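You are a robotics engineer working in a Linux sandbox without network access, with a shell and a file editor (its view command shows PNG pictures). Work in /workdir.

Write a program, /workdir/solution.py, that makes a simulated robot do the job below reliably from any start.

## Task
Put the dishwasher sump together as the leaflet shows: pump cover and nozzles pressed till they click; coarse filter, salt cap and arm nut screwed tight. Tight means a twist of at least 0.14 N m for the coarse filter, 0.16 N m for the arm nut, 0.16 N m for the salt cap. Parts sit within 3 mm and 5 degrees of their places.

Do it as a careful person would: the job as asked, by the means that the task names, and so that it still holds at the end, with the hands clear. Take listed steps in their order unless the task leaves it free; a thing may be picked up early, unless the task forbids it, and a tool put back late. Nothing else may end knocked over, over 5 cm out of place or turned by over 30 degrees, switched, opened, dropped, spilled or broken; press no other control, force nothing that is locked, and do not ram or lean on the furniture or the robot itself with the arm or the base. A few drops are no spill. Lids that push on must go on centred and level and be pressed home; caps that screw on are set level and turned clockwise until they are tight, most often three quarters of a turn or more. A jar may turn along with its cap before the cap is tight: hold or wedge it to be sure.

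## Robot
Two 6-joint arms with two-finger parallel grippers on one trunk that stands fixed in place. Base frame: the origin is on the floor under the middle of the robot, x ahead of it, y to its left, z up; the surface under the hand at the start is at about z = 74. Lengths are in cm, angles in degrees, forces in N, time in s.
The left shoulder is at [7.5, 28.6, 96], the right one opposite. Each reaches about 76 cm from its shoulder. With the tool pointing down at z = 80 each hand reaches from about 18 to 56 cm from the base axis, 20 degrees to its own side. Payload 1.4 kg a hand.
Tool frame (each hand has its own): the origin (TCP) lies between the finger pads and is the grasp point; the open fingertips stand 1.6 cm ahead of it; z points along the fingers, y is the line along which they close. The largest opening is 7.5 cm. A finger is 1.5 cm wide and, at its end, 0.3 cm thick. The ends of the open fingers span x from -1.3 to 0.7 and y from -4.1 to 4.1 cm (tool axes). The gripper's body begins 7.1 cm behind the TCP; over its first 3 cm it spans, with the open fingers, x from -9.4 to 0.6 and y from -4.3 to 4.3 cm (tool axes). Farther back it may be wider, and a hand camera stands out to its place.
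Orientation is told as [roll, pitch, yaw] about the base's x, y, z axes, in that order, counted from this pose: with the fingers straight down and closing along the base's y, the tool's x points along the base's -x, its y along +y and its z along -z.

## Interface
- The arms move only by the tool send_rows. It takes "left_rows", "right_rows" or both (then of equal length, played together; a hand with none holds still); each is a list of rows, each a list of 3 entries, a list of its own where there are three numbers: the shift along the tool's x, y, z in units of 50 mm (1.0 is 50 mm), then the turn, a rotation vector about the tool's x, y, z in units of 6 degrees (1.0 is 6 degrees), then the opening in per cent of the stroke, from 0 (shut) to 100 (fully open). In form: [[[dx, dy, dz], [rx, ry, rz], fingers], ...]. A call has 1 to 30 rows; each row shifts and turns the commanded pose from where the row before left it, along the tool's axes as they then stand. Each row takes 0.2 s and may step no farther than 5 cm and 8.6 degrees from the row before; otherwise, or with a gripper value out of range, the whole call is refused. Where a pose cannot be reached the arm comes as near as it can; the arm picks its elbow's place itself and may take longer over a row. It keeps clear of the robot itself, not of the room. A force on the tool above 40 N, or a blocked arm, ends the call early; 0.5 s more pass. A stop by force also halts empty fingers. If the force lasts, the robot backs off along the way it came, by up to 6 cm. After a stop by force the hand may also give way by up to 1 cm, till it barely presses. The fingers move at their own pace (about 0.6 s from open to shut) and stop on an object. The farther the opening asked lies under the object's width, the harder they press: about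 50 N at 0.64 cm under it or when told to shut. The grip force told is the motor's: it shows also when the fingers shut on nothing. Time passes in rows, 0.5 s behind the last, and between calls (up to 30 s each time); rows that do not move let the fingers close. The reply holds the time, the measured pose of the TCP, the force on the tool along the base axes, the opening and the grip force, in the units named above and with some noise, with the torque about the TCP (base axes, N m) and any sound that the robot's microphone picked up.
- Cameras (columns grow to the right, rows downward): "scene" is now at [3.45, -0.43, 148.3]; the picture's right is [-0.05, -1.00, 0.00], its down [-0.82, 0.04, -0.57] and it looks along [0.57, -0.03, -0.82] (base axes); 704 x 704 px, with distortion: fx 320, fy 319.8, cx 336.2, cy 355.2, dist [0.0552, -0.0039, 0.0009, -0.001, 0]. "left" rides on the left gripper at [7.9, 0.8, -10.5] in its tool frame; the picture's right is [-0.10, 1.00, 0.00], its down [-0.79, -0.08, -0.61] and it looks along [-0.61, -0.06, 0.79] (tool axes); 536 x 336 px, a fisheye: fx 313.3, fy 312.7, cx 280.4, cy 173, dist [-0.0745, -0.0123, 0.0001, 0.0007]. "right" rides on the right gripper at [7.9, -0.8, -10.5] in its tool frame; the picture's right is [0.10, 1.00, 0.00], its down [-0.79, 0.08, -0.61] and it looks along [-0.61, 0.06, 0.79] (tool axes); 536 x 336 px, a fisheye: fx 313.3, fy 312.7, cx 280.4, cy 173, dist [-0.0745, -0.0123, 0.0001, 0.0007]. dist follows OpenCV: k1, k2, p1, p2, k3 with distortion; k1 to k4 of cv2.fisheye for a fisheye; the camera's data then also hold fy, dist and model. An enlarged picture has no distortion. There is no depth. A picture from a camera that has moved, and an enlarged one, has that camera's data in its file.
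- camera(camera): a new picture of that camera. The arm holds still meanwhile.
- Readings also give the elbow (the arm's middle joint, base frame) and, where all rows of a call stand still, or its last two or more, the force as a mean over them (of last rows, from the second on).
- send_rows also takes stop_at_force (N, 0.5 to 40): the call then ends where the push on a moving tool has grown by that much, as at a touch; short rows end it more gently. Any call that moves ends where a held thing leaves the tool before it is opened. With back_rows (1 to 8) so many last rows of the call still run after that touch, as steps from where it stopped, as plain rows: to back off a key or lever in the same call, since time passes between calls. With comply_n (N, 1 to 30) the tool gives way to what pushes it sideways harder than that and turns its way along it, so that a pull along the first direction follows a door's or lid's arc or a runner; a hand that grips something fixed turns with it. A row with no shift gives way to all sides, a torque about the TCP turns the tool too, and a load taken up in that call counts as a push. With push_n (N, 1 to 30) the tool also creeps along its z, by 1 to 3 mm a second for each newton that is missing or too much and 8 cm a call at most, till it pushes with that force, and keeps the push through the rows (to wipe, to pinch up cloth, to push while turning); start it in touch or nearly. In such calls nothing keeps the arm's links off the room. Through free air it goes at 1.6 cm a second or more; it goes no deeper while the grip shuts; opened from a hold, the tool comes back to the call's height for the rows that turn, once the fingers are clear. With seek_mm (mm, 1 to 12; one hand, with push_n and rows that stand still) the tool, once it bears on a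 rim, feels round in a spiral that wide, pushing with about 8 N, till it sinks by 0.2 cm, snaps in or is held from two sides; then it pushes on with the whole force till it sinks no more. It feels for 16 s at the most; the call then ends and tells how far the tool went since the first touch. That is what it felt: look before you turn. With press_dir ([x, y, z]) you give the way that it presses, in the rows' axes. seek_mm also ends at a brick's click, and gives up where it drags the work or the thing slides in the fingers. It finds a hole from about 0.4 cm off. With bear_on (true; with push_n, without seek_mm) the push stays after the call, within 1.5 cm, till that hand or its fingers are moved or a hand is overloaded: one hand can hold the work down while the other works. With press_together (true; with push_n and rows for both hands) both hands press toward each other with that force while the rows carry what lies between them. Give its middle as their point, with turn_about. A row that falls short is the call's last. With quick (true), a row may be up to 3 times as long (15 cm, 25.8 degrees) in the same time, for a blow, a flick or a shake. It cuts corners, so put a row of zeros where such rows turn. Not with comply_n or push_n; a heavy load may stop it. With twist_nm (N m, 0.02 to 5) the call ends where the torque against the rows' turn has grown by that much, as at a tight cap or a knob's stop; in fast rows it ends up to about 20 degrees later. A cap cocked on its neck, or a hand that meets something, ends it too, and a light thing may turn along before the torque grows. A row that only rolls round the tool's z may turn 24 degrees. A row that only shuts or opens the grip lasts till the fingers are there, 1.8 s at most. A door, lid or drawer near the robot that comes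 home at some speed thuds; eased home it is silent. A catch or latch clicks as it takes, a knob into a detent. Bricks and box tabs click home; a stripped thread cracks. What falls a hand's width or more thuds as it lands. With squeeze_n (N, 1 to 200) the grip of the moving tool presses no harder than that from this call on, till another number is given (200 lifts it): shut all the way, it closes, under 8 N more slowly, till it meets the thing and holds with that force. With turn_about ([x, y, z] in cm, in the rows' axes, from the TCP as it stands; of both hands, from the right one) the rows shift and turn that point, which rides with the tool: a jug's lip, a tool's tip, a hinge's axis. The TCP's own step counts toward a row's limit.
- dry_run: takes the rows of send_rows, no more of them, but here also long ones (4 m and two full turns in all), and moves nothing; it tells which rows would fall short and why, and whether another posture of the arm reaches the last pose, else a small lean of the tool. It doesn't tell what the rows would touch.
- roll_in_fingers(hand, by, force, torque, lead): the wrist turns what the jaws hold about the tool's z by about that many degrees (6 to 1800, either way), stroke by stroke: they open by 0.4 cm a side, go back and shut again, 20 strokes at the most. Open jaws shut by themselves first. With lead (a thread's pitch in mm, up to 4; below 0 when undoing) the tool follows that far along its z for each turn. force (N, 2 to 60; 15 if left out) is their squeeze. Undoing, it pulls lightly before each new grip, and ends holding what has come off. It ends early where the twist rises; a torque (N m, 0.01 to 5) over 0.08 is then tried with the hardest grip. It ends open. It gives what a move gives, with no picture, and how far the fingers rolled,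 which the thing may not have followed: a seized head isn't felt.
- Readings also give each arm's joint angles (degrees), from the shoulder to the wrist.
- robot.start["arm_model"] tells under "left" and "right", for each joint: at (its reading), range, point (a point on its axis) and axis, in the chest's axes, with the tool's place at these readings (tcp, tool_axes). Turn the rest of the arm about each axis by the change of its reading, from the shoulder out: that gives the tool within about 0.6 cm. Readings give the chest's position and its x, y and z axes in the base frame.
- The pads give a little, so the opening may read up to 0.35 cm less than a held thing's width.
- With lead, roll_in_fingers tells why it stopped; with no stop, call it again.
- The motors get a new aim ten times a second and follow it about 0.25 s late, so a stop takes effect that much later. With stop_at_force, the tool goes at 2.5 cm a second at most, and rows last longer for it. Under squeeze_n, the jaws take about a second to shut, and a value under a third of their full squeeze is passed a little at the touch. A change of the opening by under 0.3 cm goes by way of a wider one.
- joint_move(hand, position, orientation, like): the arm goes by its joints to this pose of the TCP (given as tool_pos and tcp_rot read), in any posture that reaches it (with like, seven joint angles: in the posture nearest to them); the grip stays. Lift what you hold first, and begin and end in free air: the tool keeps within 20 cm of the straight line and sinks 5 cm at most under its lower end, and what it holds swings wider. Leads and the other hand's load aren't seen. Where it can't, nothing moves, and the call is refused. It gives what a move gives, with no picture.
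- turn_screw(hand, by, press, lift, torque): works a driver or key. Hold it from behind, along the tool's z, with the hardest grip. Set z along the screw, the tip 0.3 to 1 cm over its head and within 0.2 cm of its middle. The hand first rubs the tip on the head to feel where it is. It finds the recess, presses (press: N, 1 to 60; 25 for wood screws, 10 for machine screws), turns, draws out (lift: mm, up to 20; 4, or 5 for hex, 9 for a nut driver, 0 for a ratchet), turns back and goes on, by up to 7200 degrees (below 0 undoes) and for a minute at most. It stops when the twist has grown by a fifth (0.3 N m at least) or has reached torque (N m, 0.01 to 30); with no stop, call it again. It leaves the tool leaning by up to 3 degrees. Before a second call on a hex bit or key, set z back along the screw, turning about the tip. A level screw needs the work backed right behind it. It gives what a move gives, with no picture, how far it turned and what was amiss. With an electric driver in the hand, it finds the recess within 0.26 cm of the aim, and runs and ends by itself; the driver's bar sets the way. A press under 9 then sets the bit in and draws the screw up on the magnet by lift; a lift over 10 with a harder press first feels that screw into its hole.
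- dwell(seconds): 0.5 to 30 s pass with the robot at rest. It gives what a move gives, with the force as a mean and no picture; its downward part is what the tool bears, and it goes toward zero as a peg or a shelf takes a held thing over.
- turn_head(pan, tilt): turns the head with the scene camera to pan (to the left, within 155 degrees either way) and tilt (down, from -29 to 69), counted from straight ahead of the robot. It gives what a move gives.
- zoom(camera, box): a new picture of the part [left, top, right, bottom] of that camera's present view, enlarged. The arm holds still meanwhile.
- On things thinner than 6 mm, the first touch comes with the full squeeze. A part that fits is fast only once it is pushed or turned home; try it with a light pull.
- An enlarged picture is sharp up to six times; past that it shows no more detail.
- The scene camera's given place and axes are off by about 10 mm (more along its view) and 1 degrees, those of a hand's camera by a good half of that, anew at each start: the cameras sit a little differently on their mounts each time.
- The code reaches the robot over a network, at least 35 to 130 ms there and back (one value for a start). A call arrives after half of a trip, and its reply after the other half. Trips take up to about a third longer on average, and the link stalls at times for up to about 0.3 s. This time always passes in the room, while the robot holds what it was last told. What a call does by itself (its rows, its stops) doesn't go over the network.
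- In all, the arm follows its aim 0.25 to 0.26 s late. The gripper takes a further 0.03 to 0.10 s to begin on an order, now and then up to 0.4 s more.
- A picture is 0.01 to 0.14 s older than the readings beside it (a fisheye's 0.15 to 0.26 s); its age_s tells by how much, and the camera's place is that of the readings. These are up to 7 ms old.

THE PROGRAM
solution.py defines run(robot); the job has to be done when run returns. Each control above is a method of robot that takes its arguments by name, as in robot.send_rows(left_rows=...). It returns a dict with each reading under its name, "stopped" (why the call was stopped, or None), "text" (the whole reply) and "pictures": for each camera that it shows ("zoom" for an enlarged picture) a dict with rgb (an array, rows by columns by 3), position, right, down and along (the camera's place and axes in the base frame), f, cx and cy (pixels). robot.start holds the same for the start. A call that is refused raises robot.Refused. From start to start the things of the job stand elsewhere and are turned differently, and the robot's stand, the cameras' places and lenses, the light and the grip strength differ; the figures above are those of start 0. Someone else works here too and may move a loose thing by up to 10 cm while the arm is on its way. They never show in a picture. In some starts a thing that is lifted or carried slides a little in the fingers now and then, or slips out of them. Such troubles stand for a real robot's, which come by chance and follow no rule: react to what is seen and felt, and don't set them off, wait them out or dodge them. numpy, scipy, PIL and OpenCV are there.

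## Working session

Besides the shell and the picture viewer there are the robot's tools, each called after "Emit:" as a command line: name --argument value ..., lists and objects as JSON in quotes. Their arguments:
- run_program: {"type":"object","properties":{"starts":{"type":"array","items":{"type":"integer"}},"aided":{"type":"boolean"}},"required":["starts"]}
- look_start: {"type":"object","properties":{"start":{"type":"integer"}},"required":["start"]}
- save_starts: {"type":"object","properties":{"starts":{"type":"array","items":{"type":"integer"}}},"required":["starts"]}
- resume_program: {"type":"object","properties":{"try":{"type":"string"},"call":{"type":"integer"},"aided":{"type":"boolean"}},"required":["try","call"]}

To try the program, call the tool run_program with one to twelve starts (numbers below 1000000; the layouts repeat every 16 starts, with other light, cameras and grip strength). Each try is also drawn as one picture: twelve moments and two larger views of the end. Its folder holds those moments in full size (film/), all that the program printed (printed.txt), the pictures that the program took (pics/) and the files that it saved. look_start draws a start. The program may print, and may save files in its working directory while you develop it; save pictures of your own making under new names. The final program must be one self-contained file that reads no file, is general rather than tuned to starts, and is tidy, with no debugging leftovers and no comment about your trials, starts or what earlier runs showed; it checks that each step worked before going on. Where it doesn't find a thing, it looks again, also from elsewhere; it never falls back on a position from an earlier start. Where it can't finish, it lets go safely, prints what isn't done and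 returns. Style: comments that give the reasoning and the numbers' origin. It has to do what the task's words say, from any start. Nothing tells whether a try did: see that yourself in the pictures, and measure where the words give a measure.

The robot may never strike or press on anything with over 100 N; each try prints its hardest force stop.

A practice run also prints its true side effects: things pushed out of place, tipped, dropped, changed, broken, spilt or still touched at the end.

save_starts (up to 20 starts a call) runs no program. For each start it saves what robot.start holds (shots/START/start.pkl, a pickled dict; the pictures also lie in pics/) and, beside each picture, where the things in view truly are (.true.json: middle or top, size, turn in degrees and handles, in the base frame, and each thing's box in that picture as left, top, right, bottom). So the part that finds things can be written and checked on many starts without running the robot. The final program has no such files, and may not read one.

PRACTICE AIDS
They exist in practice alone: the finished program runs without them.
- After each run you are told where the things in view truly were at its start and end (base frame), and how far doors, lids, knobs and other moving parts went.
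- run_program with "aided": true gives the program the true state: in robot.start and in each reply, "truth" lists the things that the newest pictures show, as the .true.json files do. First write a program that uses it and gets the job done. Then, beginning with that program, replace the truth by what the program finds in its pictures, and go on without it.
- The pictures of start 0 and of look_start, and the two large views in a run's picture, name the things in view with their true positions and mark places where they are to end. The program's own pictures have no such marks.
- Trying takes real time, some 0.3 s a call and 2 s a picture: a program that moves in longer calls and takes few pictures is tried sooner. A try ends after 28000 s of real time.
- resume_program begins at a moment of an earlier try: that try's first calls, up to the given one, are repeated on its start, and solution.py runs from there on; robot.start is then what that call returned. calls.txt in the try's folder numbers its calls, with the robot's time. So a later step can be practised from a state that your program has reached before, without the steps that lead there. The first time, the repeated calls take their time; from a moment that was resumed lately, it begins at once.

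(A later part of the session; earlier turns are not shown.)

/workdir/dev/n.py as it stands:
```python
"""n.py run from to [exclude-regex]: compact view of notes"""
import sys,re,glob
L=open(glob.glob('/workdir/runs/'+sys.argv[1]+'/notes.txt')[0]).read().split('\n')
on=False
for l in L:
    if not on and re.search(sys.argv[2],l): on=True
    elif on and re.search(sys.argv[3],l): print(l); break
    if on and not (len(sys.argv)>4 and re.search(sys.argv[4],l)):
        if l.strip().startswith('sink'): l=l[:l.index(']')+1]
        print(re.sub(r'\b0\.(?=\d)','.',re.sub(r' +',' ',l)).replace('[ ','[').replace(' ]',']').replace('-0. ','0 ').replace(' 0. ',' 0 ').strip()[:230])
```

```bash
cd /workdir && python dev/n.py 015_start11 'PLAN' XXX 'load |sight |CK|shut|sink [3-9]\.' | cut -c1-170 | head -150
```

```text
PLAN salt cap 2.775 18.0
at grasp 0 [.04 -.05 .05 .17 .06 -.04] 45.59
sink 2.57 [.25 .06 2.67 .15 -.33 .04]
sink 2.07 [-.07 -.13 2.04 .08 -.14 .05]
sink 1.77 [-.12 -.01 1.64 -.18 -.1 .2]
sink 1.52 [-.11 -.01 1.55 -.18 -.1 .2]
sink .87 [-.01 .02 1.26 -.05 -.16 .23]
lap 0 [-.15 -.07 .68 -.06 .69 .23] [-.1 .7 0.]
gate 1.27 True
sink .10 [-.12 -.03 .69 .04 .41 .13]
press 4 [-.18 -.03 .65 .01 .51 .13] [-.44 .06 2.65]
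final [-.12 -.05 .71 .29 -.59 .16] [([45.0, -17.8, 80.8], [79.9, 81.7], 0, -43.0)]
turn [-.15 -.07 .61 .03 .42 .42] [-3.72 -1.01 2.57] [-.03, -.18, .03] 4.78
turn [-.17 .01 .57 .06 .79 .28] [-2.1 -.57 2.75] [-.15, -.13, .02] 4.78
turn [-.22 .07 .51 .08 .77 .08] [-.73 -.74 3.87] [.21, -.09, .07] 4.78
stroke 0 [([45.0, -17.8, 80.7], [79.8, 81.7], 0, -91.0)]
turn [-.03 .01 .69 -.01 .15 1.17] [.09 .5 5.05] [-.11, -.22, .06] 4.75
turn [-.01 -.01 .7 0 .12 1.13] [-.33 -.11 4.43] [-.04, -.01, .04] 4.75
turn [-.04 -.01 .7 .09 .26 1.32] [-1.36 -.16 4.44] [-.02, .02, .05] 4.75
turn [-.05 .03 .71 .28 .04 .96] [-.85 -.17 4.33] [-.26, .03, .06] 4.75
turn [-.04 -.02 .71 .29 .22 .8] [-2.31 -.18 4.21] [-.01, -.04, .07] 4.75
turn [-.1 -.01 .69 .21 .03 .71] [-1.69 -1.11 4.05] [-.36, .19, -.01] 4.75
turn [-.09 -.02 .69 .23 -.01 1.12] [.51 .33 4.11] [-.38, .29, .0] 4.75
stroke 1 [([45.0, -17.8, 80.6], [79.7, 81.5], 0, 175.0)]
turn [-.01 -.03 .55 -.1 .34 1.4] [1.06 .37 5.2] [-.09, -.03, .1] 4.76
turn [.03 -.04 .58 -.11 .39 1.31] [.07 .9 5.06] [-.16, -.12, .1] 4.76
turn [-.01 -.04 .57 0 .41 1.16] [.05 .32 4.73] [-.07, -.02, .07] 4.76
turn [-.01 -.01 .57 .12 .29 1.03] [-2.51 -.52 4.22] [-.23, .04, .07] 4.76
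turn [-.02 -.01 .57 .07 .29 .98] [-.55 .2 4.15] [-.38, .16, .06] 4.76
turn [-.08 -.02 .52 .07 .52 .81] [-1.6 -1.06 4.03] [-.09, -.06, .07] 4.76
turn [-.06 -.04 .49 .13 .33 1.28] [-.17 .28 4.32] [-.09, .14, .09] 4.76
stroke 2 [([45.0, -17.8, 80.5], [79.6, 81.4], 0, 79.0)]
turn [-.01 -.01 .45 -.2 .38 .85] [-1.98 -.55 5.34] [-.03, -.05, .12] 4.78
turn [0. -.06 .46 -.09 .29 .66] [.11 .6 5.53] [-.22, -.01, .06] 4.78
turn [-.03 -.01 .48 -.05 .39 1.11] [-1.53 .36 5.23] [-.1, -.12, .08] 4.78
turn [-.02 .02 .46 .13 .27 .7] [-1.36 -.13 4.55] [-.07, .03, .05] 4.78
turn [-.05 .07 .43 .15 .34 .65] [-2.31 -1.24 4.49] [-.02, -.02, .1] 4.78
turn [-.04 .05 .38 .23 .28 .49] [-1.6 -1.31 4.59] [-.03, -.01, .07] 4.78
turn [-.04 .06 .38 .17 .17 .77] [-2.03 -1.21 4.88] [-.01, .08, .02] 4.78
stroke 3 [([45.0, -17.8, 80.4], [79.5, 81.3], 0, -16.0)]
turn [-.02 -.02 .33 -.21 .26 1.] [.6 .31 5.44] [-.02, .06, .07] 4.75
turn [.02 -.05 .34 -.15 .3 .71] [.71 .53 5.06] [-.09, -.09, .01] 4.75
turn [-.01 -.03 .36 -.13 .19 1.16] [-1.77 .23 5.08] [-.22, -.2, .05] 4.75
turn [-.01 -.01 .37 .03 -.11 .89] [-.63 -.19 4.6] [-.31, .06, .01] 4.75
turn [-.04 .01 .29 -.05 -.11 .63] [-1.47 -.35 3.97] [-.3, .19, -.02] 4.75
turn [-.03 -.05 .27 -.17 -.17 .83] [-1.85 -.42 3.89] [-.45, .2, .0] 4.75
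turn [-.03 -.07 .25 -.07 .1 1.17] [-.96 -.14 3.87] [-.14, .08, .05] 4.75
stroke 4 [([45.0, -17.8, 80.3], [79.4, 81.2], 0, -111.0)]
turn [-.04 -.03 .23 -.19 .25 1.35] [-1.86 .24 4.52] [-.19, -.13, .09] 4.75
turn [-.02 -.02 .22 -.24 .44 1.36] [.55 .91 5.79] [-.16, -.07, .07] 4.75
turn [-.04 .06 .23 -.19 .34 .72] [1.27 .48 6.53] [-.13, .06, .04] 4.75
turn [-.04 .11 .21 -.13 .33 .86] [.57 -.01 5.62] [-.06, .13, .07] 4.75
turn [-.04 .07 .17 .03 .62 1.11] [-2.71 -.95 4.58] [-.1, -.06, .07] 4.75
turn [-.02 .03 .12 .17 .46 1.42] [-1.77 -.64 4.09] [-.11, .04, .13] 4.75
turn [-.03 .05 .11 .12 .21 1.74] [-1.31 -.52 4.02] [-.18, .16, .14] 4.75
stroke 5 [([45.0, -17.8, 80.2], [79.3, 81.1], 0, 155.0)]
!! ['stopped in row 7 (right hand): the torque grew by the amount asked; the commanded pose is now the measured one'] []
turn [.02 .01 .15 .15 -.07 7.16] [-1.1 -.1 .5] [-.07, -.38, -.11] 4.78
stroke 6 [([45.0, -17.8, 80.2], [79.3, 81.1], 0, 146.0)]
SEATED salt cap .655 [-.11 -.12 .18 .36 -.18 -0.] [.37 .65 -.66] [([45.0, -17.8, 80.2], [79.3, 81.1], 0, 146.0)]
PLAN thrust ring 4.222 18.0
at grasp 3 [.08 .01 .12 .07 -.23 .04] 27.257
!! ['stopped in row 1 (right hand): the force on the tool passed its limit at 40 N (the readings are from after the stop); the commanded pose is now the measured one'] []
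gate 4.26 True
sink 2.60 [.09 .04 3. .13 -.49 .06]
lap 0 [.06 .05 2.38 .13 .03 .23] [-1. 0 -.1]
gate 3 True
sink .10 [.11 .12 .92 .35 -.47 .12]
press 2 [.06 .09 .88 .23 -.19 -.07] [-1.57 -.52 -.29]
final [.06 .03 .87 .36 -.21 -.2] [([50.8, -10.8, 84.2], [83.8, 84.6], 0, -15.0)]
SEATED thrust ring .811 [.01 0 .14 .18 -.18 0.] [.61 .28 -.75] [([50.8, -10.8, 83.4], [83.0, 83.8], 0, -15.0)]
PLAN nozzle arm 1.905 27.0
at grasp 3 [.12 -.01 .07 .03 -.76 -.02] 46.484
gate 3.46 True
sink 2.70 [-.06 .04 2.66 .04 -.22 .05]
sink 2.45 [-.08 .01 2.51 -.01 -.03 .04]
sink 1.80 [.07 0 1.98 -.11 -.05 -.04]
lap 0 [-.07 -.02 .9 -.14 .84 -0.] [-.5 .5 -.8]
gate 2.2 True
sink .10 [.02 -.05 .29 .02 .45 .02]
press 2 [-.01 -.04 .2 -.04 .33 .07] [3.17 1.73 2.3]
final [-.04 -.06 .14 .07 .12 -.27] [([50.8, -10.8, 84.8], [83.8, 85.9], 1, -91.0)]
SEATED nozzle arm .872 [-.06 .02 .16 .08 -.91 -.52] [.71 .19 -.68] [([50.8, -10.8, 84.8], [83.8, 85.8], 0, -91.0)]
PLAN arm nut 2.709 18.0
at grasp 0 [.07 -.01 0 -.07 -.24 .09] 31.005
sink 2.60 [.14 .09 2.81 .02 -.04 .18]
sink 2.10 [0. .04 2.05 -.12 .27 .1]
sink 1.80 [.06 .06 1.83 -.13 .1 .21]
sink 1.55 [-.04 -.05 1.29 -.18 .28 .12]
sink .90 [-.02 .12 .95 .02 .04 .26]
gate 1.3 True
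sink .10 [.07 -.06 .89 .27 -.3 .1]
press 4 [.02 0 .81 .08 .16 .1] [-4.14 -1.89 2.74]
final [.09 .04 .92 .08 -.02 .09] [([50.8, -10.8, 87.6], [86.8, 88.3], 0, -22.0)]
turn [.01 .04 .72 .47 .24 .22] [-2.45 -1.4 2.66] [.04, -.08, .02] 2.81
turn [-.05 .06 .7 .53 .09 .17] [-1.98 -1.02 3.1] [.07, -.04, .04] 2.81
turn [0. -.06 .74 .49 .32 -.18] [-1.54 -1.21 3.23] [.21, -.18, .07] 2.81
stroke 0 [([50.8, -10.8, 87.5], [86.8, 88.3], 0, -68.0)]
turn [.01 -.05 .84 -.03 .31 1.02] [.89 .33 5.16] [-.09, -.25, .05] 2.82
turn [.02 -.01 .88 .23 .13 .4] [.77 .52 5.65] [-.15, .09, .07] 2.82
turn [.03 -.08 .88 .16 .27 .6] [.04 .5 5.03] [-.03, .0, .03] 2.82
turn [-.06 -.06 .77 .5 .3 .51] [-1.94 -.82 3.9] [.02, .11, .06] 2.82
turn [-.1 .02 .8 .47 .54 .16] [-4.06 -2.7 3.86] [.25, -.07, .04] 2.82
turn [-.08 .02 .83 .67 .19 .56] [-2.8 -2.53 4.16] [.17, .1, .02] 2.82
stroke 1 [([50.8, -10.8, 87.5], [86.7, 88.3], 0, -160.0)]
turn [-.01 .06 .83 .11 .3 .44] [1.73 .64 5.05] [-.05, -.06, .03] 2.83
turn [0 .05 .87 .05 .15 .4] [-.32 -.46 3.99] [.01, .05, .04] 2.83
turn [-.02 .04 .89 .04 .44 .33] [-1.46 -1.24 4.08] [.05, -.08, .04] 2.83
turn [-.05 .02 .74 .36 .44 .32] [-1.48 -1.05 3.65] [-.1, -.03, .06] 2.83
turn [-.04 -.02 .77 .29 .43 .31] [-2.54 -2.05 3.76] [.05, -.01, .07] 2.83
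turn [-.04 -.05 .87 .39 .29 .25] [-3.7 -3.01 3.34] [.14, .09, .05] 2.83
stroke 2 [([50.8, -10.8, 87.5], [86.7, 88.2], 0, 106.0)]
turn [0. 0 .8 .12 .2 .71] [2.65 1.17 5.54] [-.08, -.12, .06] 2.86
turn [.01 -.04 .87 .15 .45 .89] [.87 .29 5.44] [-.06, -.18, .04] 2.86
turn [-.02 0 .88 .15 .59 .59] [-.06 .17 4.31] [-.1, -.11, .01] 2.86
turn [-.07 0 .75 .38 .25 .45] [.25 -.22 2.95] [-.09, .08, .06] 2.86
turn [-.08 -.03 .76 .32 .23 -.01] [-3.62 -2.99 3.23] [.28, -.05, .04] 2.86
turn [-.03 -.1 .83 .47 .14 .11] [-2.95 -2.4 3.75] [.21, -.04, .06] 2.86
stroke 3 [([50.8, -10.8, 87.4], [86.7, 88.2], 0, 14.0)]
turn [.02 -.06 .81 .11 .11 .58] [2.87 1.69 5.15] [-.16, .01, .04] 2.87
turn [.03 .01 .86 0 .11 .57] [.55 .62 5.51] [-.2, .01, .02] 2.87
turn [.03 -.02 .89 0 .2 .6] [-.69 -.55 4.17] [-.1, -.01, .1] 2.87
turn [0 -.04 .78 .21 .02 .6] [-2.95 -1.02 2.54] [-.13, .09, .0] 2.87
turn [.1 -.2 .79 .04 .15 .23] [-.69 -.2 4.69] [.01, -.02, .03] 2.87
turn [.08 -.09 .86 .13 -.06 .71] [-3.3 -2.31 3.94] [.0, -.07, .07] 2.87
stroke 4 [([50.8, -10.8, 87.4], [86.6, 88.1], 0, -79.0)]
turn [.01 .01 .82 .1 .33 .54] [2.52 1.07 5.] [-.12, -.03, .03] 2.87
turn [.05 .06 .87 .11 .25 .83] [.83 .69 4.27] [-.05, -.03, .07] 2.87
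turn [.06 -.01 .89 .23 .14 .77] [2.62 1.66 4.95] [-.19, .11, .07] 2.87
turn [0. .02 .75 .05 .25 .26] [-2.01 -1.35 2.94] [.12, -.12, .03] 2.87
turn [.03 -.01 .8 .17 .11 .2] [-3.21 -1.94 2.96] [.04, -.07, .08] 2.87
turn [.06 -.05 .85 .05 .16 .32] [-1.33 -1.83 3.2] [.05, .0, .07] 2.87
stroke 5 [([50.8, -10.8, 87.3], [86.6, 88.1], 0, -173.0)]
turn [-.03 .02 .82 -.05 .31 .59] [1.96 .5 5.73] [-.1, -.03, .05] 2.86
turn [.01 -.04 .86 -.11 .49 .78] [-1.38 .29 4.59] [-.21, -.07, .07] 2.86
turn [-.01 -.01 .88 -.2 .53 .58] [1.44 .56 6.05] [-.1, .02, .08] 2.86
turn [-.06 -.06 .78 .16 .5 .44] [-1.39 -.4 3.38] [-.26, .09, .02] 2.86
turn [-.05 -.06 .79 .09 .32 .66] [-1.1 -.76 3.67] [-.07, -.01, .06] 2.86
turn [-.02 -.1 .86 .09 .24 .34] [-.78 -.86 4.05] [.03, .06, .08] 2.86
stroke 6 [([50.8, -10.8, 87.3], [86.6, 88.1], 0, 94.0)]
turn [.01 .03 .82 0 .57 .62] [-.46 -.08 5.35] [.06, -.16, .04] 2.83
turn [.05 -.01 .86 .27 .15 .57] [2.94 1.47 5.67] [-.12, .11, .05] 2.83
turn [.05 0 .87 .1 .44 .74] [-1.75 -.77 4.2] [.02, .01, .1] 2.83
turn [.03 -.06 .76 .26 .3 .57] [.79 .86 4.4] [-.19, .02, .08] 2.83
turn [.03 -.05 .77 .25 .22 .49] [-1.17 -.78 4.5] [.02, -.04, .05] 2.83
turn [.04 -.12 .84 .26 -.08 .68] [-.9 -.99 3.41] [-.1, .16, .03] 2.83
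stroke 7 [([50.8, -10.8, 87.3], [86.5, 88.0], 0, -1.0)]
turn [-.03 .01 .86 .27 .04 .65] [3.06 1.41 5.52] [-.14, .07, .06] 2.79
turn [.01 -.01 .92 .17 .03 .54] [2.16 .51 5.29] [-.01, .02, .01] 2.79
turn [0 .07 .94 .17 .1 .37] [1.4 .45 4.61] [.03, .06, .06] 2.79
```

```bash
cd /workdir && ls -la . src dev tmp runs && wc -l src/*.py dev/*.py solution.py
```

```text
.:
total 48
drwxr-xr-x 10 agent agent 4096 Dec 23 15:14 .
drwxr-xr-x 22 root  root  4096 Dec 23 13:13 ..
drwxr-xr-x  2 agent agent 4096 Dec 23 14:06 __pycache__
drwxr-xr-x  3 agent agent 4096 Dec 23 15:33 dev
-rw-r--r--  1 agent agent  745 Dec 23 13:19 mont.py
drwxr-xr-x  2 agent agent 4096 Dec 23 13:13 pics
drwxr-xr-x 33 agent agent 4096 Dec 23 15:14 runs
drwxr-xr-x 18 agent agent 4096 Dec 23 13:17 shots
-rw-r--r--  1 agent agent 1636 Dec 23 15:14 solution.py
drwxr-xr-x  2 agent agent 4096 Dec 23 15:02 src
drwxr-xr-x  3 agent agent 4096 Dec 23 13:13 start0
drwxr-xr-x  2 agent agent 4096 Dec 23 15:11 tmp

dev:
total 56
drwxr-xr-x  3 agent agent 4096 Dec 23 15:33 .
drwxr-xr-x 10 agent agent 4096 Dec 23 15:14 ..
drwxr-xr-x  2 agent agent 4096 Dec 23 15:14 __pycache__
-rw-r--r--  1 agent agent 3859 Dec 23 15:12 base.py
-rw-r--r--  1 agent agent 3316 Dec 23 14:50 cal.py
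-rw-r--r--  1 agent agent 1511 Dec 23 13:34 fingercal.py
-rw-r--r--  1 agent agent 2806 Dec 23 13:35 fingercal2.py
-rw-r--r--  1 agent agent 3507 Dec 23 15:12 lib.py
-rw-r--r--  1 agent agent  578 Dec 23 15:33 n.py
-rw-r--r--  1 agent agent 5196 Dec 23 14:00 partcal.py
-rw-r--r--  1 agent agent  788 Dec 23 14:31 plot.py
-rw-r--r--  1 agent agent  586 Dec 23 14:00 sceneviews.py
-rw-r--r--  1 agent agent 4049 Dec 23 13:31 sumpcal.py

runs:
total 148
drwxr-xr-x 33 agent agent  4096 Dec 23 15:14 .
drwxr-xr-x 10 agent agent  4096 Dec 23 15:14 ..
drwxr-xr-x  4 agent agent  4096 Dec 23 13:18 002_start3
drwxr-xr-x  3 agent agent  4096 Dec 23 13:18 003_start15
drwxr-xr-x  4 agent agent  4096 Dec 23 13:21 004_start3
drwxr-xr-x  4 agent agent  4096 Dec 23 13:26 005_start3
drwxr-xr-x  4 agent agent  4096 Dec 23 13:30 006_start3
drwxr-xr-x  4 agent agent  4096 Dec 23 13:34 007_start3
drwxr-xr-x  4 agent agent  4096 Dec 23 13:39 008_start3
drwxr-xr-x  4 agent agent  4096 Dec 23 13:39 008_start8
drwxr-xr-x  4 agent agent  4096 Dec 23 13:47 009_start0
drwxr-xr-x  4 agent agent  4096 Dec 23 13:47 009_start1
drwxr-xr-x  4 agent agent  4096 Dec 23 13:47 009_start10
drwxr-xr-x  4 agent agent  4096 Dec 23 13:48 009_start11
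drwxr-xr-x  4 agent agent  4096 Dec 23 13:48 009_start2
drwxr-xr-x  4 agent agent  4096 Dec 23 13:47 009_start3
drwxr-xr-x  4 agent agent  4096 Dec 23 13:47 009_start4
drwxr-xr-x  4 agent agent  4096 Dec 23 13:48 009_start5
drwxr-xr-x  4 agent agent  4096 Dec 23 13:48 009_start6
drwxr-xr-x  4 agent agent  4096 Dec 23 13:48 009_start7
drwxr-xr-x  4 agent agent  4096 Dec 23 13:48 009_start8
drwxr-xr-x  4 agent agent  4096 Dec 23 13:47 009_start9
drwxr-xr-x  4 agent agent  4096 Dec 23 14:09 010_start3
drwxr-xr-x  4 agent agent  4096 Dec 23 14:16 011_start6
drwxr-xr-x  4 agent agent  4096 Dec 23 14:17 011_start7
drwxr-xr-x  4 agent agent  4096 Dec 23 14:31 012_start3
drwxr-xr-x  4 agent agent  4096 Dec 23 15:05 013_start3
drwxr-xr-x  4 agent agent  4096 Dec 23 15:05 013_start6
drwxr-xr-x  4 agent agent  4096 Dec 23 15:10 014_start6
drwxr-xr-x  4 agent agent  4096 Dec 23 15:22 015_start1
drwxr-xr-x  4 agent agent 12288 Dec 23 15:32 015_start11
drwxr-xr-x  4 agent agent 12288 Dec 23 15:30 015_start14
drwxr-xr-x  4 agent agent  4096 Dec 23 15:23 015_start4

src:
total 92
drwxr-xr-x  2 agent agent  4096 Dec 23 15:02 .
drwxr-xr-x 10 agent agent  4096 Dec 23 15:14 ..
-rw-r--r--  1 agent agent  1683 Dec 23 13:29 10_geometry.py
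-rw-r--r--  1 agent agent  6854 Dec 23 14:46 20_shape.py
-rw-r--r--  1 agent agent  6790 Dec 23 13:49 30_view.py
-rw-r--r--  1 agent agent  5098 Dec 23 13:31 40_fit.py
-rw-r--r--  1 agent agent  6092 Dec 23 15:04 50_kit.py
-rw-r--r--  1 agent agent  4349 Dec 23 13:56 60_search.py
-rw-r--r--  1 agent agent 11758 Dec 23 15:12 70_arm.py
-rw-r--r--  1 agent agent  5851 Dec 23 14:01 80_plan.py
-rw-r--r--  1 agent agent  7352 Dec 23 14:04 85_bench.py
-rw-r--r--  1 agent agent  9222 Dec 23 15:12 90_job.py

tmp:
total 17952
drwxr-xr-x  2 agent agent    4096 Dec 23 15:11 .
drwxr-xr-x 10 agent agent    4096 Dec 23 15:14 ..
-rw-r--r--  1 agent agent 1877799 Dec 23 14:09 a.png
-rw-r--r--  1 agent agent 3513697 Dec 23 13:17 all0.png
-rw-r--r--  1 agent agent 3514685 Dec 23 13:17 all1.png
-rw-r--r--  1 agent agent  690175 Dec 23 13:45 b.png
-rw-r--r--  1 agent agent    2275 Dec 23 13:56 c.py
-rw-r--r--  1 agent agent     548 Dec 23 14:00 d.py
-rw-r--r--  1 agent agent     700 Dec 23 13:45 h.py
-rw-r--r--  1 agent agent     826 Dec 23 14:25 j.py
-rw-r--r--  1 agent agent    1237 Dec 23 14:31 j2.py
-rw-r--r--  1 agent agent     550 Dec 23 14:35 j3.py
-rw-r--r--  1 agent agent     405 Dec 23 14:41 j4.py
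-rw-r--r--  1 agent agent    2612 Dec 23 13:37 k.py
-rw-r--r--  1 agent agent    1084 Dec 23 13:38 kin.pkl
-rw-r--r--  1 agent agent    2904 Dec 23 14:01 lay0.pkl
-rw-r--r--  1 agent agent    2904 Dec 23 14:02 lay1.pkl
-rw-r--r--  1 agent agent    2904 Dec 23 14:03 lay10.pkl
-rw-r--r--  1 agent agent    2904 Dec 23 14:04 lay11.pkl
-rw-r--r--  1 agent agent    2904 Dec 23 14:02 lay2.pkl
-rw-r--r--  1 agent agent    2904 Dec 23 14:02 lay3.pkl
-rw-r--r--  1 agent agent    2904 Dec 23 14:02 lay4.pkl
-rw-r--r--  1 agent agent    2904 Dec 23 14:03 lay5.pkl
-rw-r--r--  1 agent agent    2904 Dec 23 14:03 lay6.pkl
-rw-r--r--  1 agent agent    2904 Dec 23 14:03 lay7.pkl
-rw-r--r--  1 agent agent    2904 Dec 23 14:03 lay8.pkl
-rw-r--r--  1 agent agent    2904 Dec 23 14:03 lay9.pkl
-rw-r--r--  1 agent agent 2610111 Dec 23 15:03 m.png
-rw-r--r--  1 agent agent 1099464 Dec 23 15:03 m2.png
-rw-r--r--  1 agent agent 2447397 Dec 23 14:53 m_sieve.png
-rw-r--r--  1 agent agent 2447397 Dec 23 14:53 m_sump.png
-rw-r--r--  1 agent agent    1193 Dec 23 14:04 p.py
-rw-r--r--  1 agent agent     663 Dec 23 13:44 r.py
-rw-r--r--  1 agent agent     841 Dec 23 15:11 s.py
-rw-r--r--  1 agent agent     550 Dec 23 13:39 t.py
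-rw-r--r--  1 agent agent   50311 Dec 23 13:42 v.pkl
   67 src/10_geometry.py
  141 src/20_shape.py
  120 src/30_view.py
  100 src/40_fit.py
  108 src/50_kit.py
   75 src/60_search.py
  224 src/70_arm.py
  106 src/80_plan.py
  135 src/85_bench.py
  182 src/90_job.py
   76 dev/base.py
   48 dev/cal.py
   25 dev/fingercal.py
   41 dev/fingercal2.py
   51 dev/lib.py
   10 dev/n.py
   73 dev/partcal.py
   12 dev/plot.py
    9 dev/sceneviews.py
   51 dev/sumpcal.py
   17 solution.py
 1671 total
```

```bash
cd /workdir && cat src/10_geometry.py src/20_shape.py src/30_view.py
```

```text
# ----------------------------------------------------------------------------------------------
# Geometry. Lengths are in cm, angles in radians, poses are 4 x 4 matrices.
# ----------------------------------------------------------------------------------------------
DEG = np.pi / 180
UP = np.array([0.0, 0.0, 1.0])
inv = np.linalg.inv
norm = np.linalg.norm


def rotation(vector):
    return cv2.Rodrigues(np.asarray(vector, float))[0]


def rotvec(matrix):
    return Rotation.from_matrix(matrix[:3, :3]).as_rotvec()


def turned(angle):
    return rotation([0, 0, angle])


def frame(axes=None, origin=(0, 0, 0)):
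    pose = np.eye(4)
    if axes is not None:
        pose[:3, :3] = axes[:3, :3]
    pose[:3, 3] = origin
    return pose


def upright(x, y, z, yaw=0.0):
    return frame(turned(yaw), (x, y, z))


def shifted(pose, shift):
    return frame(pose, pose[:3, 3] + shift)


def nudged(pose, step):
    """The pose shifted by step[:3] and turned about its own origin by step[3:]."""
    return frame(rotation(step[3:]) @ pose[:3, :3], pose[:3, 3] + step[:3])


def offset(pose, base):
    """The step that nudges base into pose."""
    return np.r_[pose[:3, 3] - base[:3, 3], rotvec(pose[:3, :3] @ base[:3, :3].T)]


def apply(pose, points):
    return np.asarray(points, float) @ pose[:3, :3].T + pose[:3, 3]


def yaw_of(pose):
    return np.arctan2(pose[1, 0] - pose[0, 1], pose[0, 0] + pose[1, 1])


def tilt_of(pose):
    return np.arccos(np.clip(pose[2, 2], -1, 1))


def wrapped(angle, period=2 * np.pi):
    return (angle + period / 2) % period - period / 2


def unit(vectors):
    return vectors / np.maximum(norm(vectors, axis=-1, keepdims=True), 1e-12)


class Shape:
    """A rigid thing as the cameras see it: points along its edges, and the surfaces that hide."""

    def __init__(self, spacing):
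        self.spacing = spacing
        self.points = np.zeros((0, 3))
        self.tangents = np.zeros((0, 3))
        self.bands = []     # turned surfaces: x, y, r0, z0, r1, z1
        self.flanks = []    # those of them whose outline shows
        self.blocks = []    # lowest and highest corner
        self.spheres = []   # height of the centre, radius

    def _along(self, length):
        count = max(2, int(length / self.spacing + 0.37))
        return (np.arange(count)[:, None] + 0.5) / count

    def _add(self, points, tangents):
        self.points = np.vstack([self.points, points])
        self.tangents = np.vstack([self.tangents, np.broadcast_to(tangents, points.shape)])
        return self

    def lines(self, *corners):
        corners = np.array(corners, float)
        for a, b in zip(corners, corners[1:]):
            self._add(a + (b - a) * self._along(norm(b - a)), unit(b - a))
        return self

    def rectangle(self, x0, x1, y0, y1, z):
        return self.lines((x0, y0, z), (x1, y0, z), (x1, y1, z), (x0, y1, z), (x0, y0, z))

    def box(self, x, y, z0, z1, solid=True):
        """A centred box that reaches x and y to either side, with its twelve edges."""
        for corner in itertools.product((-x, x), (-y, y)):
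            self.lines((*corner, z0), (*corner, z1))
        self.rectangle(-x, x, -y, y, z0).rectangle(-x, x, -y, y, z1)
        return self.block(-x, x, -y, y, z0, z1) if solid else self

    def circle(self, radius, z, at=(0, 0)):
        angle = 2 * np.pi * self._along(max(2 * np.pi * radius, 16 * self.spacing))
        cos, sin = np.cos(angle), np.sin(angle)
        return self._add(np.hstack([cos, sin, 0 * cos]) * radius + (*at, z),
                         np.hstack([-sin, cos, 0 * cos]))

    def block(self, x0, x1, y0, y1, z0, z1):
        self.blocks.append(((x0, y0, z0), (x1, y1, z1)))
        return self

    def sphere(self, z, radius):
        self.spheres.append((z, radius))
        return self

    def lathe(self, profile, at=(0, 0), faint=()):
        """A turned body from its (radius, height) corners; the faint ones show no usable edge."""
        for index, (radius, z) in enumerate(profile):
            if radius > 0 and index not in faint:
                self.circle(radius, z, at)
        for (r0, z0), (r1, z1) in zip(profile, profile[1:]):
            self.bands.append((*at, r0, z0, r1, z1))
            if z1 - z0 > 0.25:
                self.flanks.append((*at, r0, z0, r1, z1))
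        return self

    def hull(self):
        """Up to about 120 points that mark out the room that the thing takes."""
        balls = [z * UP + radius * np.vstack([np.eye(3), -np.eye(3)]) for z, radius in self.spheres]
        return np.vstack([self.points[::len(self.points) // 120 + 1], *balls])

    def middle(self):
        return UP * self.hull[:, 2].max() / 2

    def distance(self, points):
        """How far points (any leading axes) are from the surface; below zero inside a block."""
        nearest = np.full(points.shape[:-1], np.inf)
        for low, high in self.blocks:
            out = np.maximum(low - points, points - high)
            nearest = np.minimum(nearest, norm(np.maximum(out, 0), axis=-1) + np.minimum(out.max(-1), 0))
        for x, y, r0, z0, r1, z1 in self.bands:
            r, z = np.hypot(points[..., 0] - x, points[..., 1] - y) - r0, points[..., 2] - z0
            share = np.clip((r * (r1 - r0) + z * (z1 - z0)) / ((r1 - r0) ** 2 + (z1 - z0) ** 2), 0, 1)
            nearest = np.minimum(nearest, np.hypot(r - share * (r1 - r0), z - share * (z1 - z0)))
        for z, radius in self.spheres:
            nearest = np.minimum(nearest, norm(points - z * UP, axis=-1) - radius)
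        return nearest

    def edges(self, eye):
        """Edge points and their directions, with the outlines of round bodies seen from eye."""
        points, tangents = [self.points], [self.tangents]
        for x, y, r0, z0, r1, z1 in self.flanks:
            cosine = (r0 + (r1 - r0) * (eye[2] - z0) / (z1 - z0)) / np.hypot(eye[0] - x, eye[1] - y)
            for side in (-1, 1) if abs(cosine) < 0.9 else ():
                angle = np.arctan2(eye[1] - y, eye[0] - x) + side * np.arccos(cosine)
                out = np.array([np.cos(angle), np.sin(angle), 0])
                a, b = out * r0 + (x, y, z0), out * r1 + (x, y, z1)
                points.append(a + (b - a) * self._along(z1 - z0))
                tangents.append(np.broadcast_to(unit(b - a), points[-1].shape))
        for z, radius in self.spheres:
            away = eye - z * UP
            across = unit(np.cross(away, (0.6, 0.8, 0)))
            upward = np.cross(unit(away), across)
            angle = 2 * np.pi * self._along(2 * np.pi * radius)
            ratio = radius ** 2 / (away @ away)
            points.append(z * UP + away * ratio + radius * np.sqrt(1 - ratio)
                          * (np.cos(angle) * across + np.sin(angle) * upward))
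            tangents.append(np.cos(angle) * upward - np.sin(angle) * across)
        return np.vstack(points), np.vstack(tangents)

    def hides(self, eye, points, skin=0.04):
        """Which of the points lie behind a surface by more than skin, seen from eye."""
        ray = unit(eye - points)
        ray[np.abs(ray) < 1e-9] = 1e-9
        reach = norm(eye - points, axis=1)
        hidden = np.zeros(len(points), bool)
        dx, dy, dz = ray.T
        for low, high in self.blocks:
            a, b = (low - points) / ray, (high - points) / ray
            enter, leave = np.minimum(a, b).max(1), np.maximum(a, b).min(1)
            hidden |= (leave > enter + 0.04) & (leave > skin) & (enter < reach)
        for x, y, r0, z0, r1, z1 in self.bands:
            px, py, pz = (points - (x, y, z0)).T
            if abs(z1 - z0) < 0.01:
                t = -pz / dz
                r = np.hypot(px + t * dx, py + t * dy)
                hidden |= (t > skin) & (t < reach) & ((r - r0) * (r - r1) < 0)
                continue
            slope = (r1 - r0) / (z1 - z0)
            r = r0 + slope * pz
            a = dx * dx + dy * dy - (slope * dz) ** 2 + 1e-12
            b = px * dx + py * dy - r * slope * dz
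            root = b * b - a * (px * px + py * py - r * r)
            for sign in (-1, 1):
                t = (sign * np.sqrt(np.abs(root)) - b) / a
                share = (pz + t * dz) / (z1 - z0)
                hidden |= (root > 0) & (t > skin) & (t < reach) & (share > 0) & (share < 1)
        for z, radius in self.spheres:
            t = ((z * UP - points) * ray).sum(1)
            hidden |= (t > skin) & (norm(points + t[:, None] * ray - z * UP, axis=1) < radius)
        return hidden


class View:
    """An enlarged picture, which is a plain pinhole view, and where its camera is thought to be."""

    def __init__(self, picture, pose):
        self.rgb = np.asarray(picture["rgb"])
        self.size = self.rgb.shape[0]
        self.f = float(picture["f"])
        self.centre = np.array([picture["cx"], picture["cy"]], float) - 0.5
        self.pose = pose
        self.blind = np.zeros(self.rgb.shape[:2], np.uint8)    # where the robot itself shows
        # The square root lifts edges in the dark tub to the weight of those on the bright table;
        # colour counts more than brightness, because shadows have none.
        red, green, blue = cv2.split(20 * np.sqrt(self.rgb.astype(np.float32) + 8))
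        self.image = cv2.merge([cv2.GaussianBlur((red + green + blue) / 3, (0, 0), 0.6),
                                cv2.GaussianBlur(0.9 * (red - green), (0, 0), 0.9),
                                cv2.GaussianBlur(0.3 * (red + green - 2 * blue), (0, 0), 0.9)])
        self._maps = {}

    def project(self, points):
        """Pixels of points that are given in the camera's frame."""
        return self.centre + self.f * points[..., :2] / np.maximum(points[..., 2:], 0.1)

    def pixels(self, points):
        return self.project(apply(inv(self.pose), points))

    def ground(self, pixels, z):
        """Where the rays through these pixels meet the height z."""
        flat = (np.asarray(pixels, float) - self.centre) / self.f
        rays = flat @ self.pose[:3, :2].T + self.pose[:3, 2]
        return self.pose[:3, 3] + rays * (z - self.pose[2, 3]) / rays[..., 2:]

    def shows(self, pixels, margin=4):
        inside = ((pixels > margin) & (pixels < self.size - 1 - margin)).all(-1)
        index = np.clip(pixels, 0, self.size - 1).astype(int)
        return inside & (self.blind[index[..., 1], index[..., 0]] == 0)

    def edges(self, things, others=()):
        """The visible edge points and directions of things, a list of (shape, pose).

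        others may hide them. Edges that pass close behind another thing are left out too,
        because it is just how the two stand to each other that is not yet known."""
        eye = self.pose[:3, 3]
        found = [(pose, *shape.edges(apply(inv(pose), eye))) for shape, pose in things]
        points = np.vstack([apply(pose, p) for pose, p, _ in found])
        tangents = np.vstack([t @ pose[:3, :3].T for pose, _, t in found])
        keep = self.shows(self.pixels(points)) & ((points - eye) @ self.pose[:3, 2] > 3)
        keep &= np.abs((unit(points - eye) * tangents).sum(1)) < 0.97
        points, tangents = points[keep], tangents[keep]
        beside = [0.12 * sign * self.pose[:3, axis] for axis in (0, 1) for sign in (-1, 1)]
        for group, shifts, skin in ((things, [0], 0.04), (others, beside, 0.5)):
            for (shape, pose), shift in itertools.product(group, shifts):
                back = inv(pose)
                keep = ~shape.hides(apply(back, eye), apply(back, points + shift), skin)
                points, tangents = points[keep], tangents[keep]
        return points, tangents

    def outline(self, points, tangents):
        """Pixels and unit normals of edge points."""
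        pixels = self.pixels(points)
        along = unit(self.pixels(points + 0.01 * tangents) - pixels)
        return pixels, along[:, ::-1] * (1, -1)

    def crossings(self, pixels, normals, reach, count=5):
        """The strongest edges along each normal: their distances and strengths (0 to 1)."""
        steps = np.arange(-reach - 2, reach + 3, dtype=np.float32)
        total = 0
        for aside in (-2.4, -1.2, 0, 1.2, 2.4):
            grid = ((pixels + aside * normals[:, ::-1] * (1, -1))[:, None]
                    + steps[:, None] * normals[:, None]).astype(np.float32)
            total = total + cv2.remap(self.image, grid, None, cv2.INTER_LINEAR,
                                      borderMode=cv2.BORDER_REPLICATE)
        slope = norm(total[:, 2:] - total[:, :-2], axis=2) / 10
        before, here, after = slope[:, :-2], slope[:, 1:-1], slope[:, 2:]
        peaks = np.where((here >= before) & (here > after), here, 0)
        places = steps[2:-2] + 0.5 * (after - before) / np.maximum(2 * here - before - after, 1e-6)
        order = np.argsort(-peaks, axis=1)[:, :count]
        peaks = np.take_along_axis(peaks, order, 1)
        places = np.where(peaks > 0, np.take_along_axis(places, order, 1), 99)
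        peaks = np.maximum(peaks - 0.6, 0)    # the cameras' grain gives slopes up to about 0.6
        return places, peaks / (peaks + 1.5)

    def tints(self):
        """Brightness, redness and blueness as logarithms, counted from those of the table's mat.

        The mat fills most of a wide picture, and dividing by it takes out light and colour cast."""
        red, green, blue = cv2.split(np.log(cv2.GaussianBlur(self.rgb.astype(np.float32), (0, 0), 1) + 8))
        tints = cv2.merge([green, red - green, blue - green])
        return tints - np.median(tints[self.size // 4:-self.size // 4:4, ::4], axis=(0, 1))

    def tints_at(self, points):
        index = np.clip(np.round(self.pixels(points)), 0, self.size - 1).astype(int)
        return self.tints[index[..., 1], index[..., 0]]

    def edge_maps(self, slack):
        """For eight directions: how near each pixel is to an edge that runs that way (0 to 1)."""
        if slack not in self._maps:
            image = cv2.GaussianBlur(self.image, (0, 0), 0.9)
            gx, gy = (cv2.Sobel(image, cv2.CV_32F, a, 1 - a) / 8 for a in (1, 0))
            xx, yy, xy = (gx * gx).sum(2), (gy * gy).sum(2), (gx * gy).sum(2)
            strength = np.maximum(np.hypot(xx - yy, 2 * xy) ** 0.5 - 0.7, 0)
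            strength /= strength + 1.2
            angle = 0.5 * np.arctan2(2 * xy, xx - yy)
            disc = cv2.getStructuringElement(cv2.MORPH_ELLIPSE, (2 * (slack // 2) + 1,) * 2)
            maps = []
            for direction in np.arange(8) * np.pi / 8:
                agrees = np.clip(1.8 - np.abs(wrapped(angle - direction, np.pi)) / 0.24, 0, 1)
                spread = cv2.dilate((strength * agrees).astype(np.float32), disc)
                maps.append(cv2.GaussianBlur(spread, (0, 0), 0.4 * slack))
            self._maps[slack] = np.array(maps)
        return self._maps[slack]

    def match(self, pixels, normals, slack):
        """How well outlines (any leading axes, then points) lie on edges of the picture."""
        direction = np.round(np.arctan2(normals[..., 1], normals[..., 0]) * 8 / np.pi).astype(int) % 8
        index = np.clip(np.round(pixels), 0, self.size - 1).astype(int)
        near = self.edge_maps(slack)[direction, index[..., 1], index[..., 0]]
        return np.where(self.shows(pixels, 1), near, 0.15).mean(-1)
```

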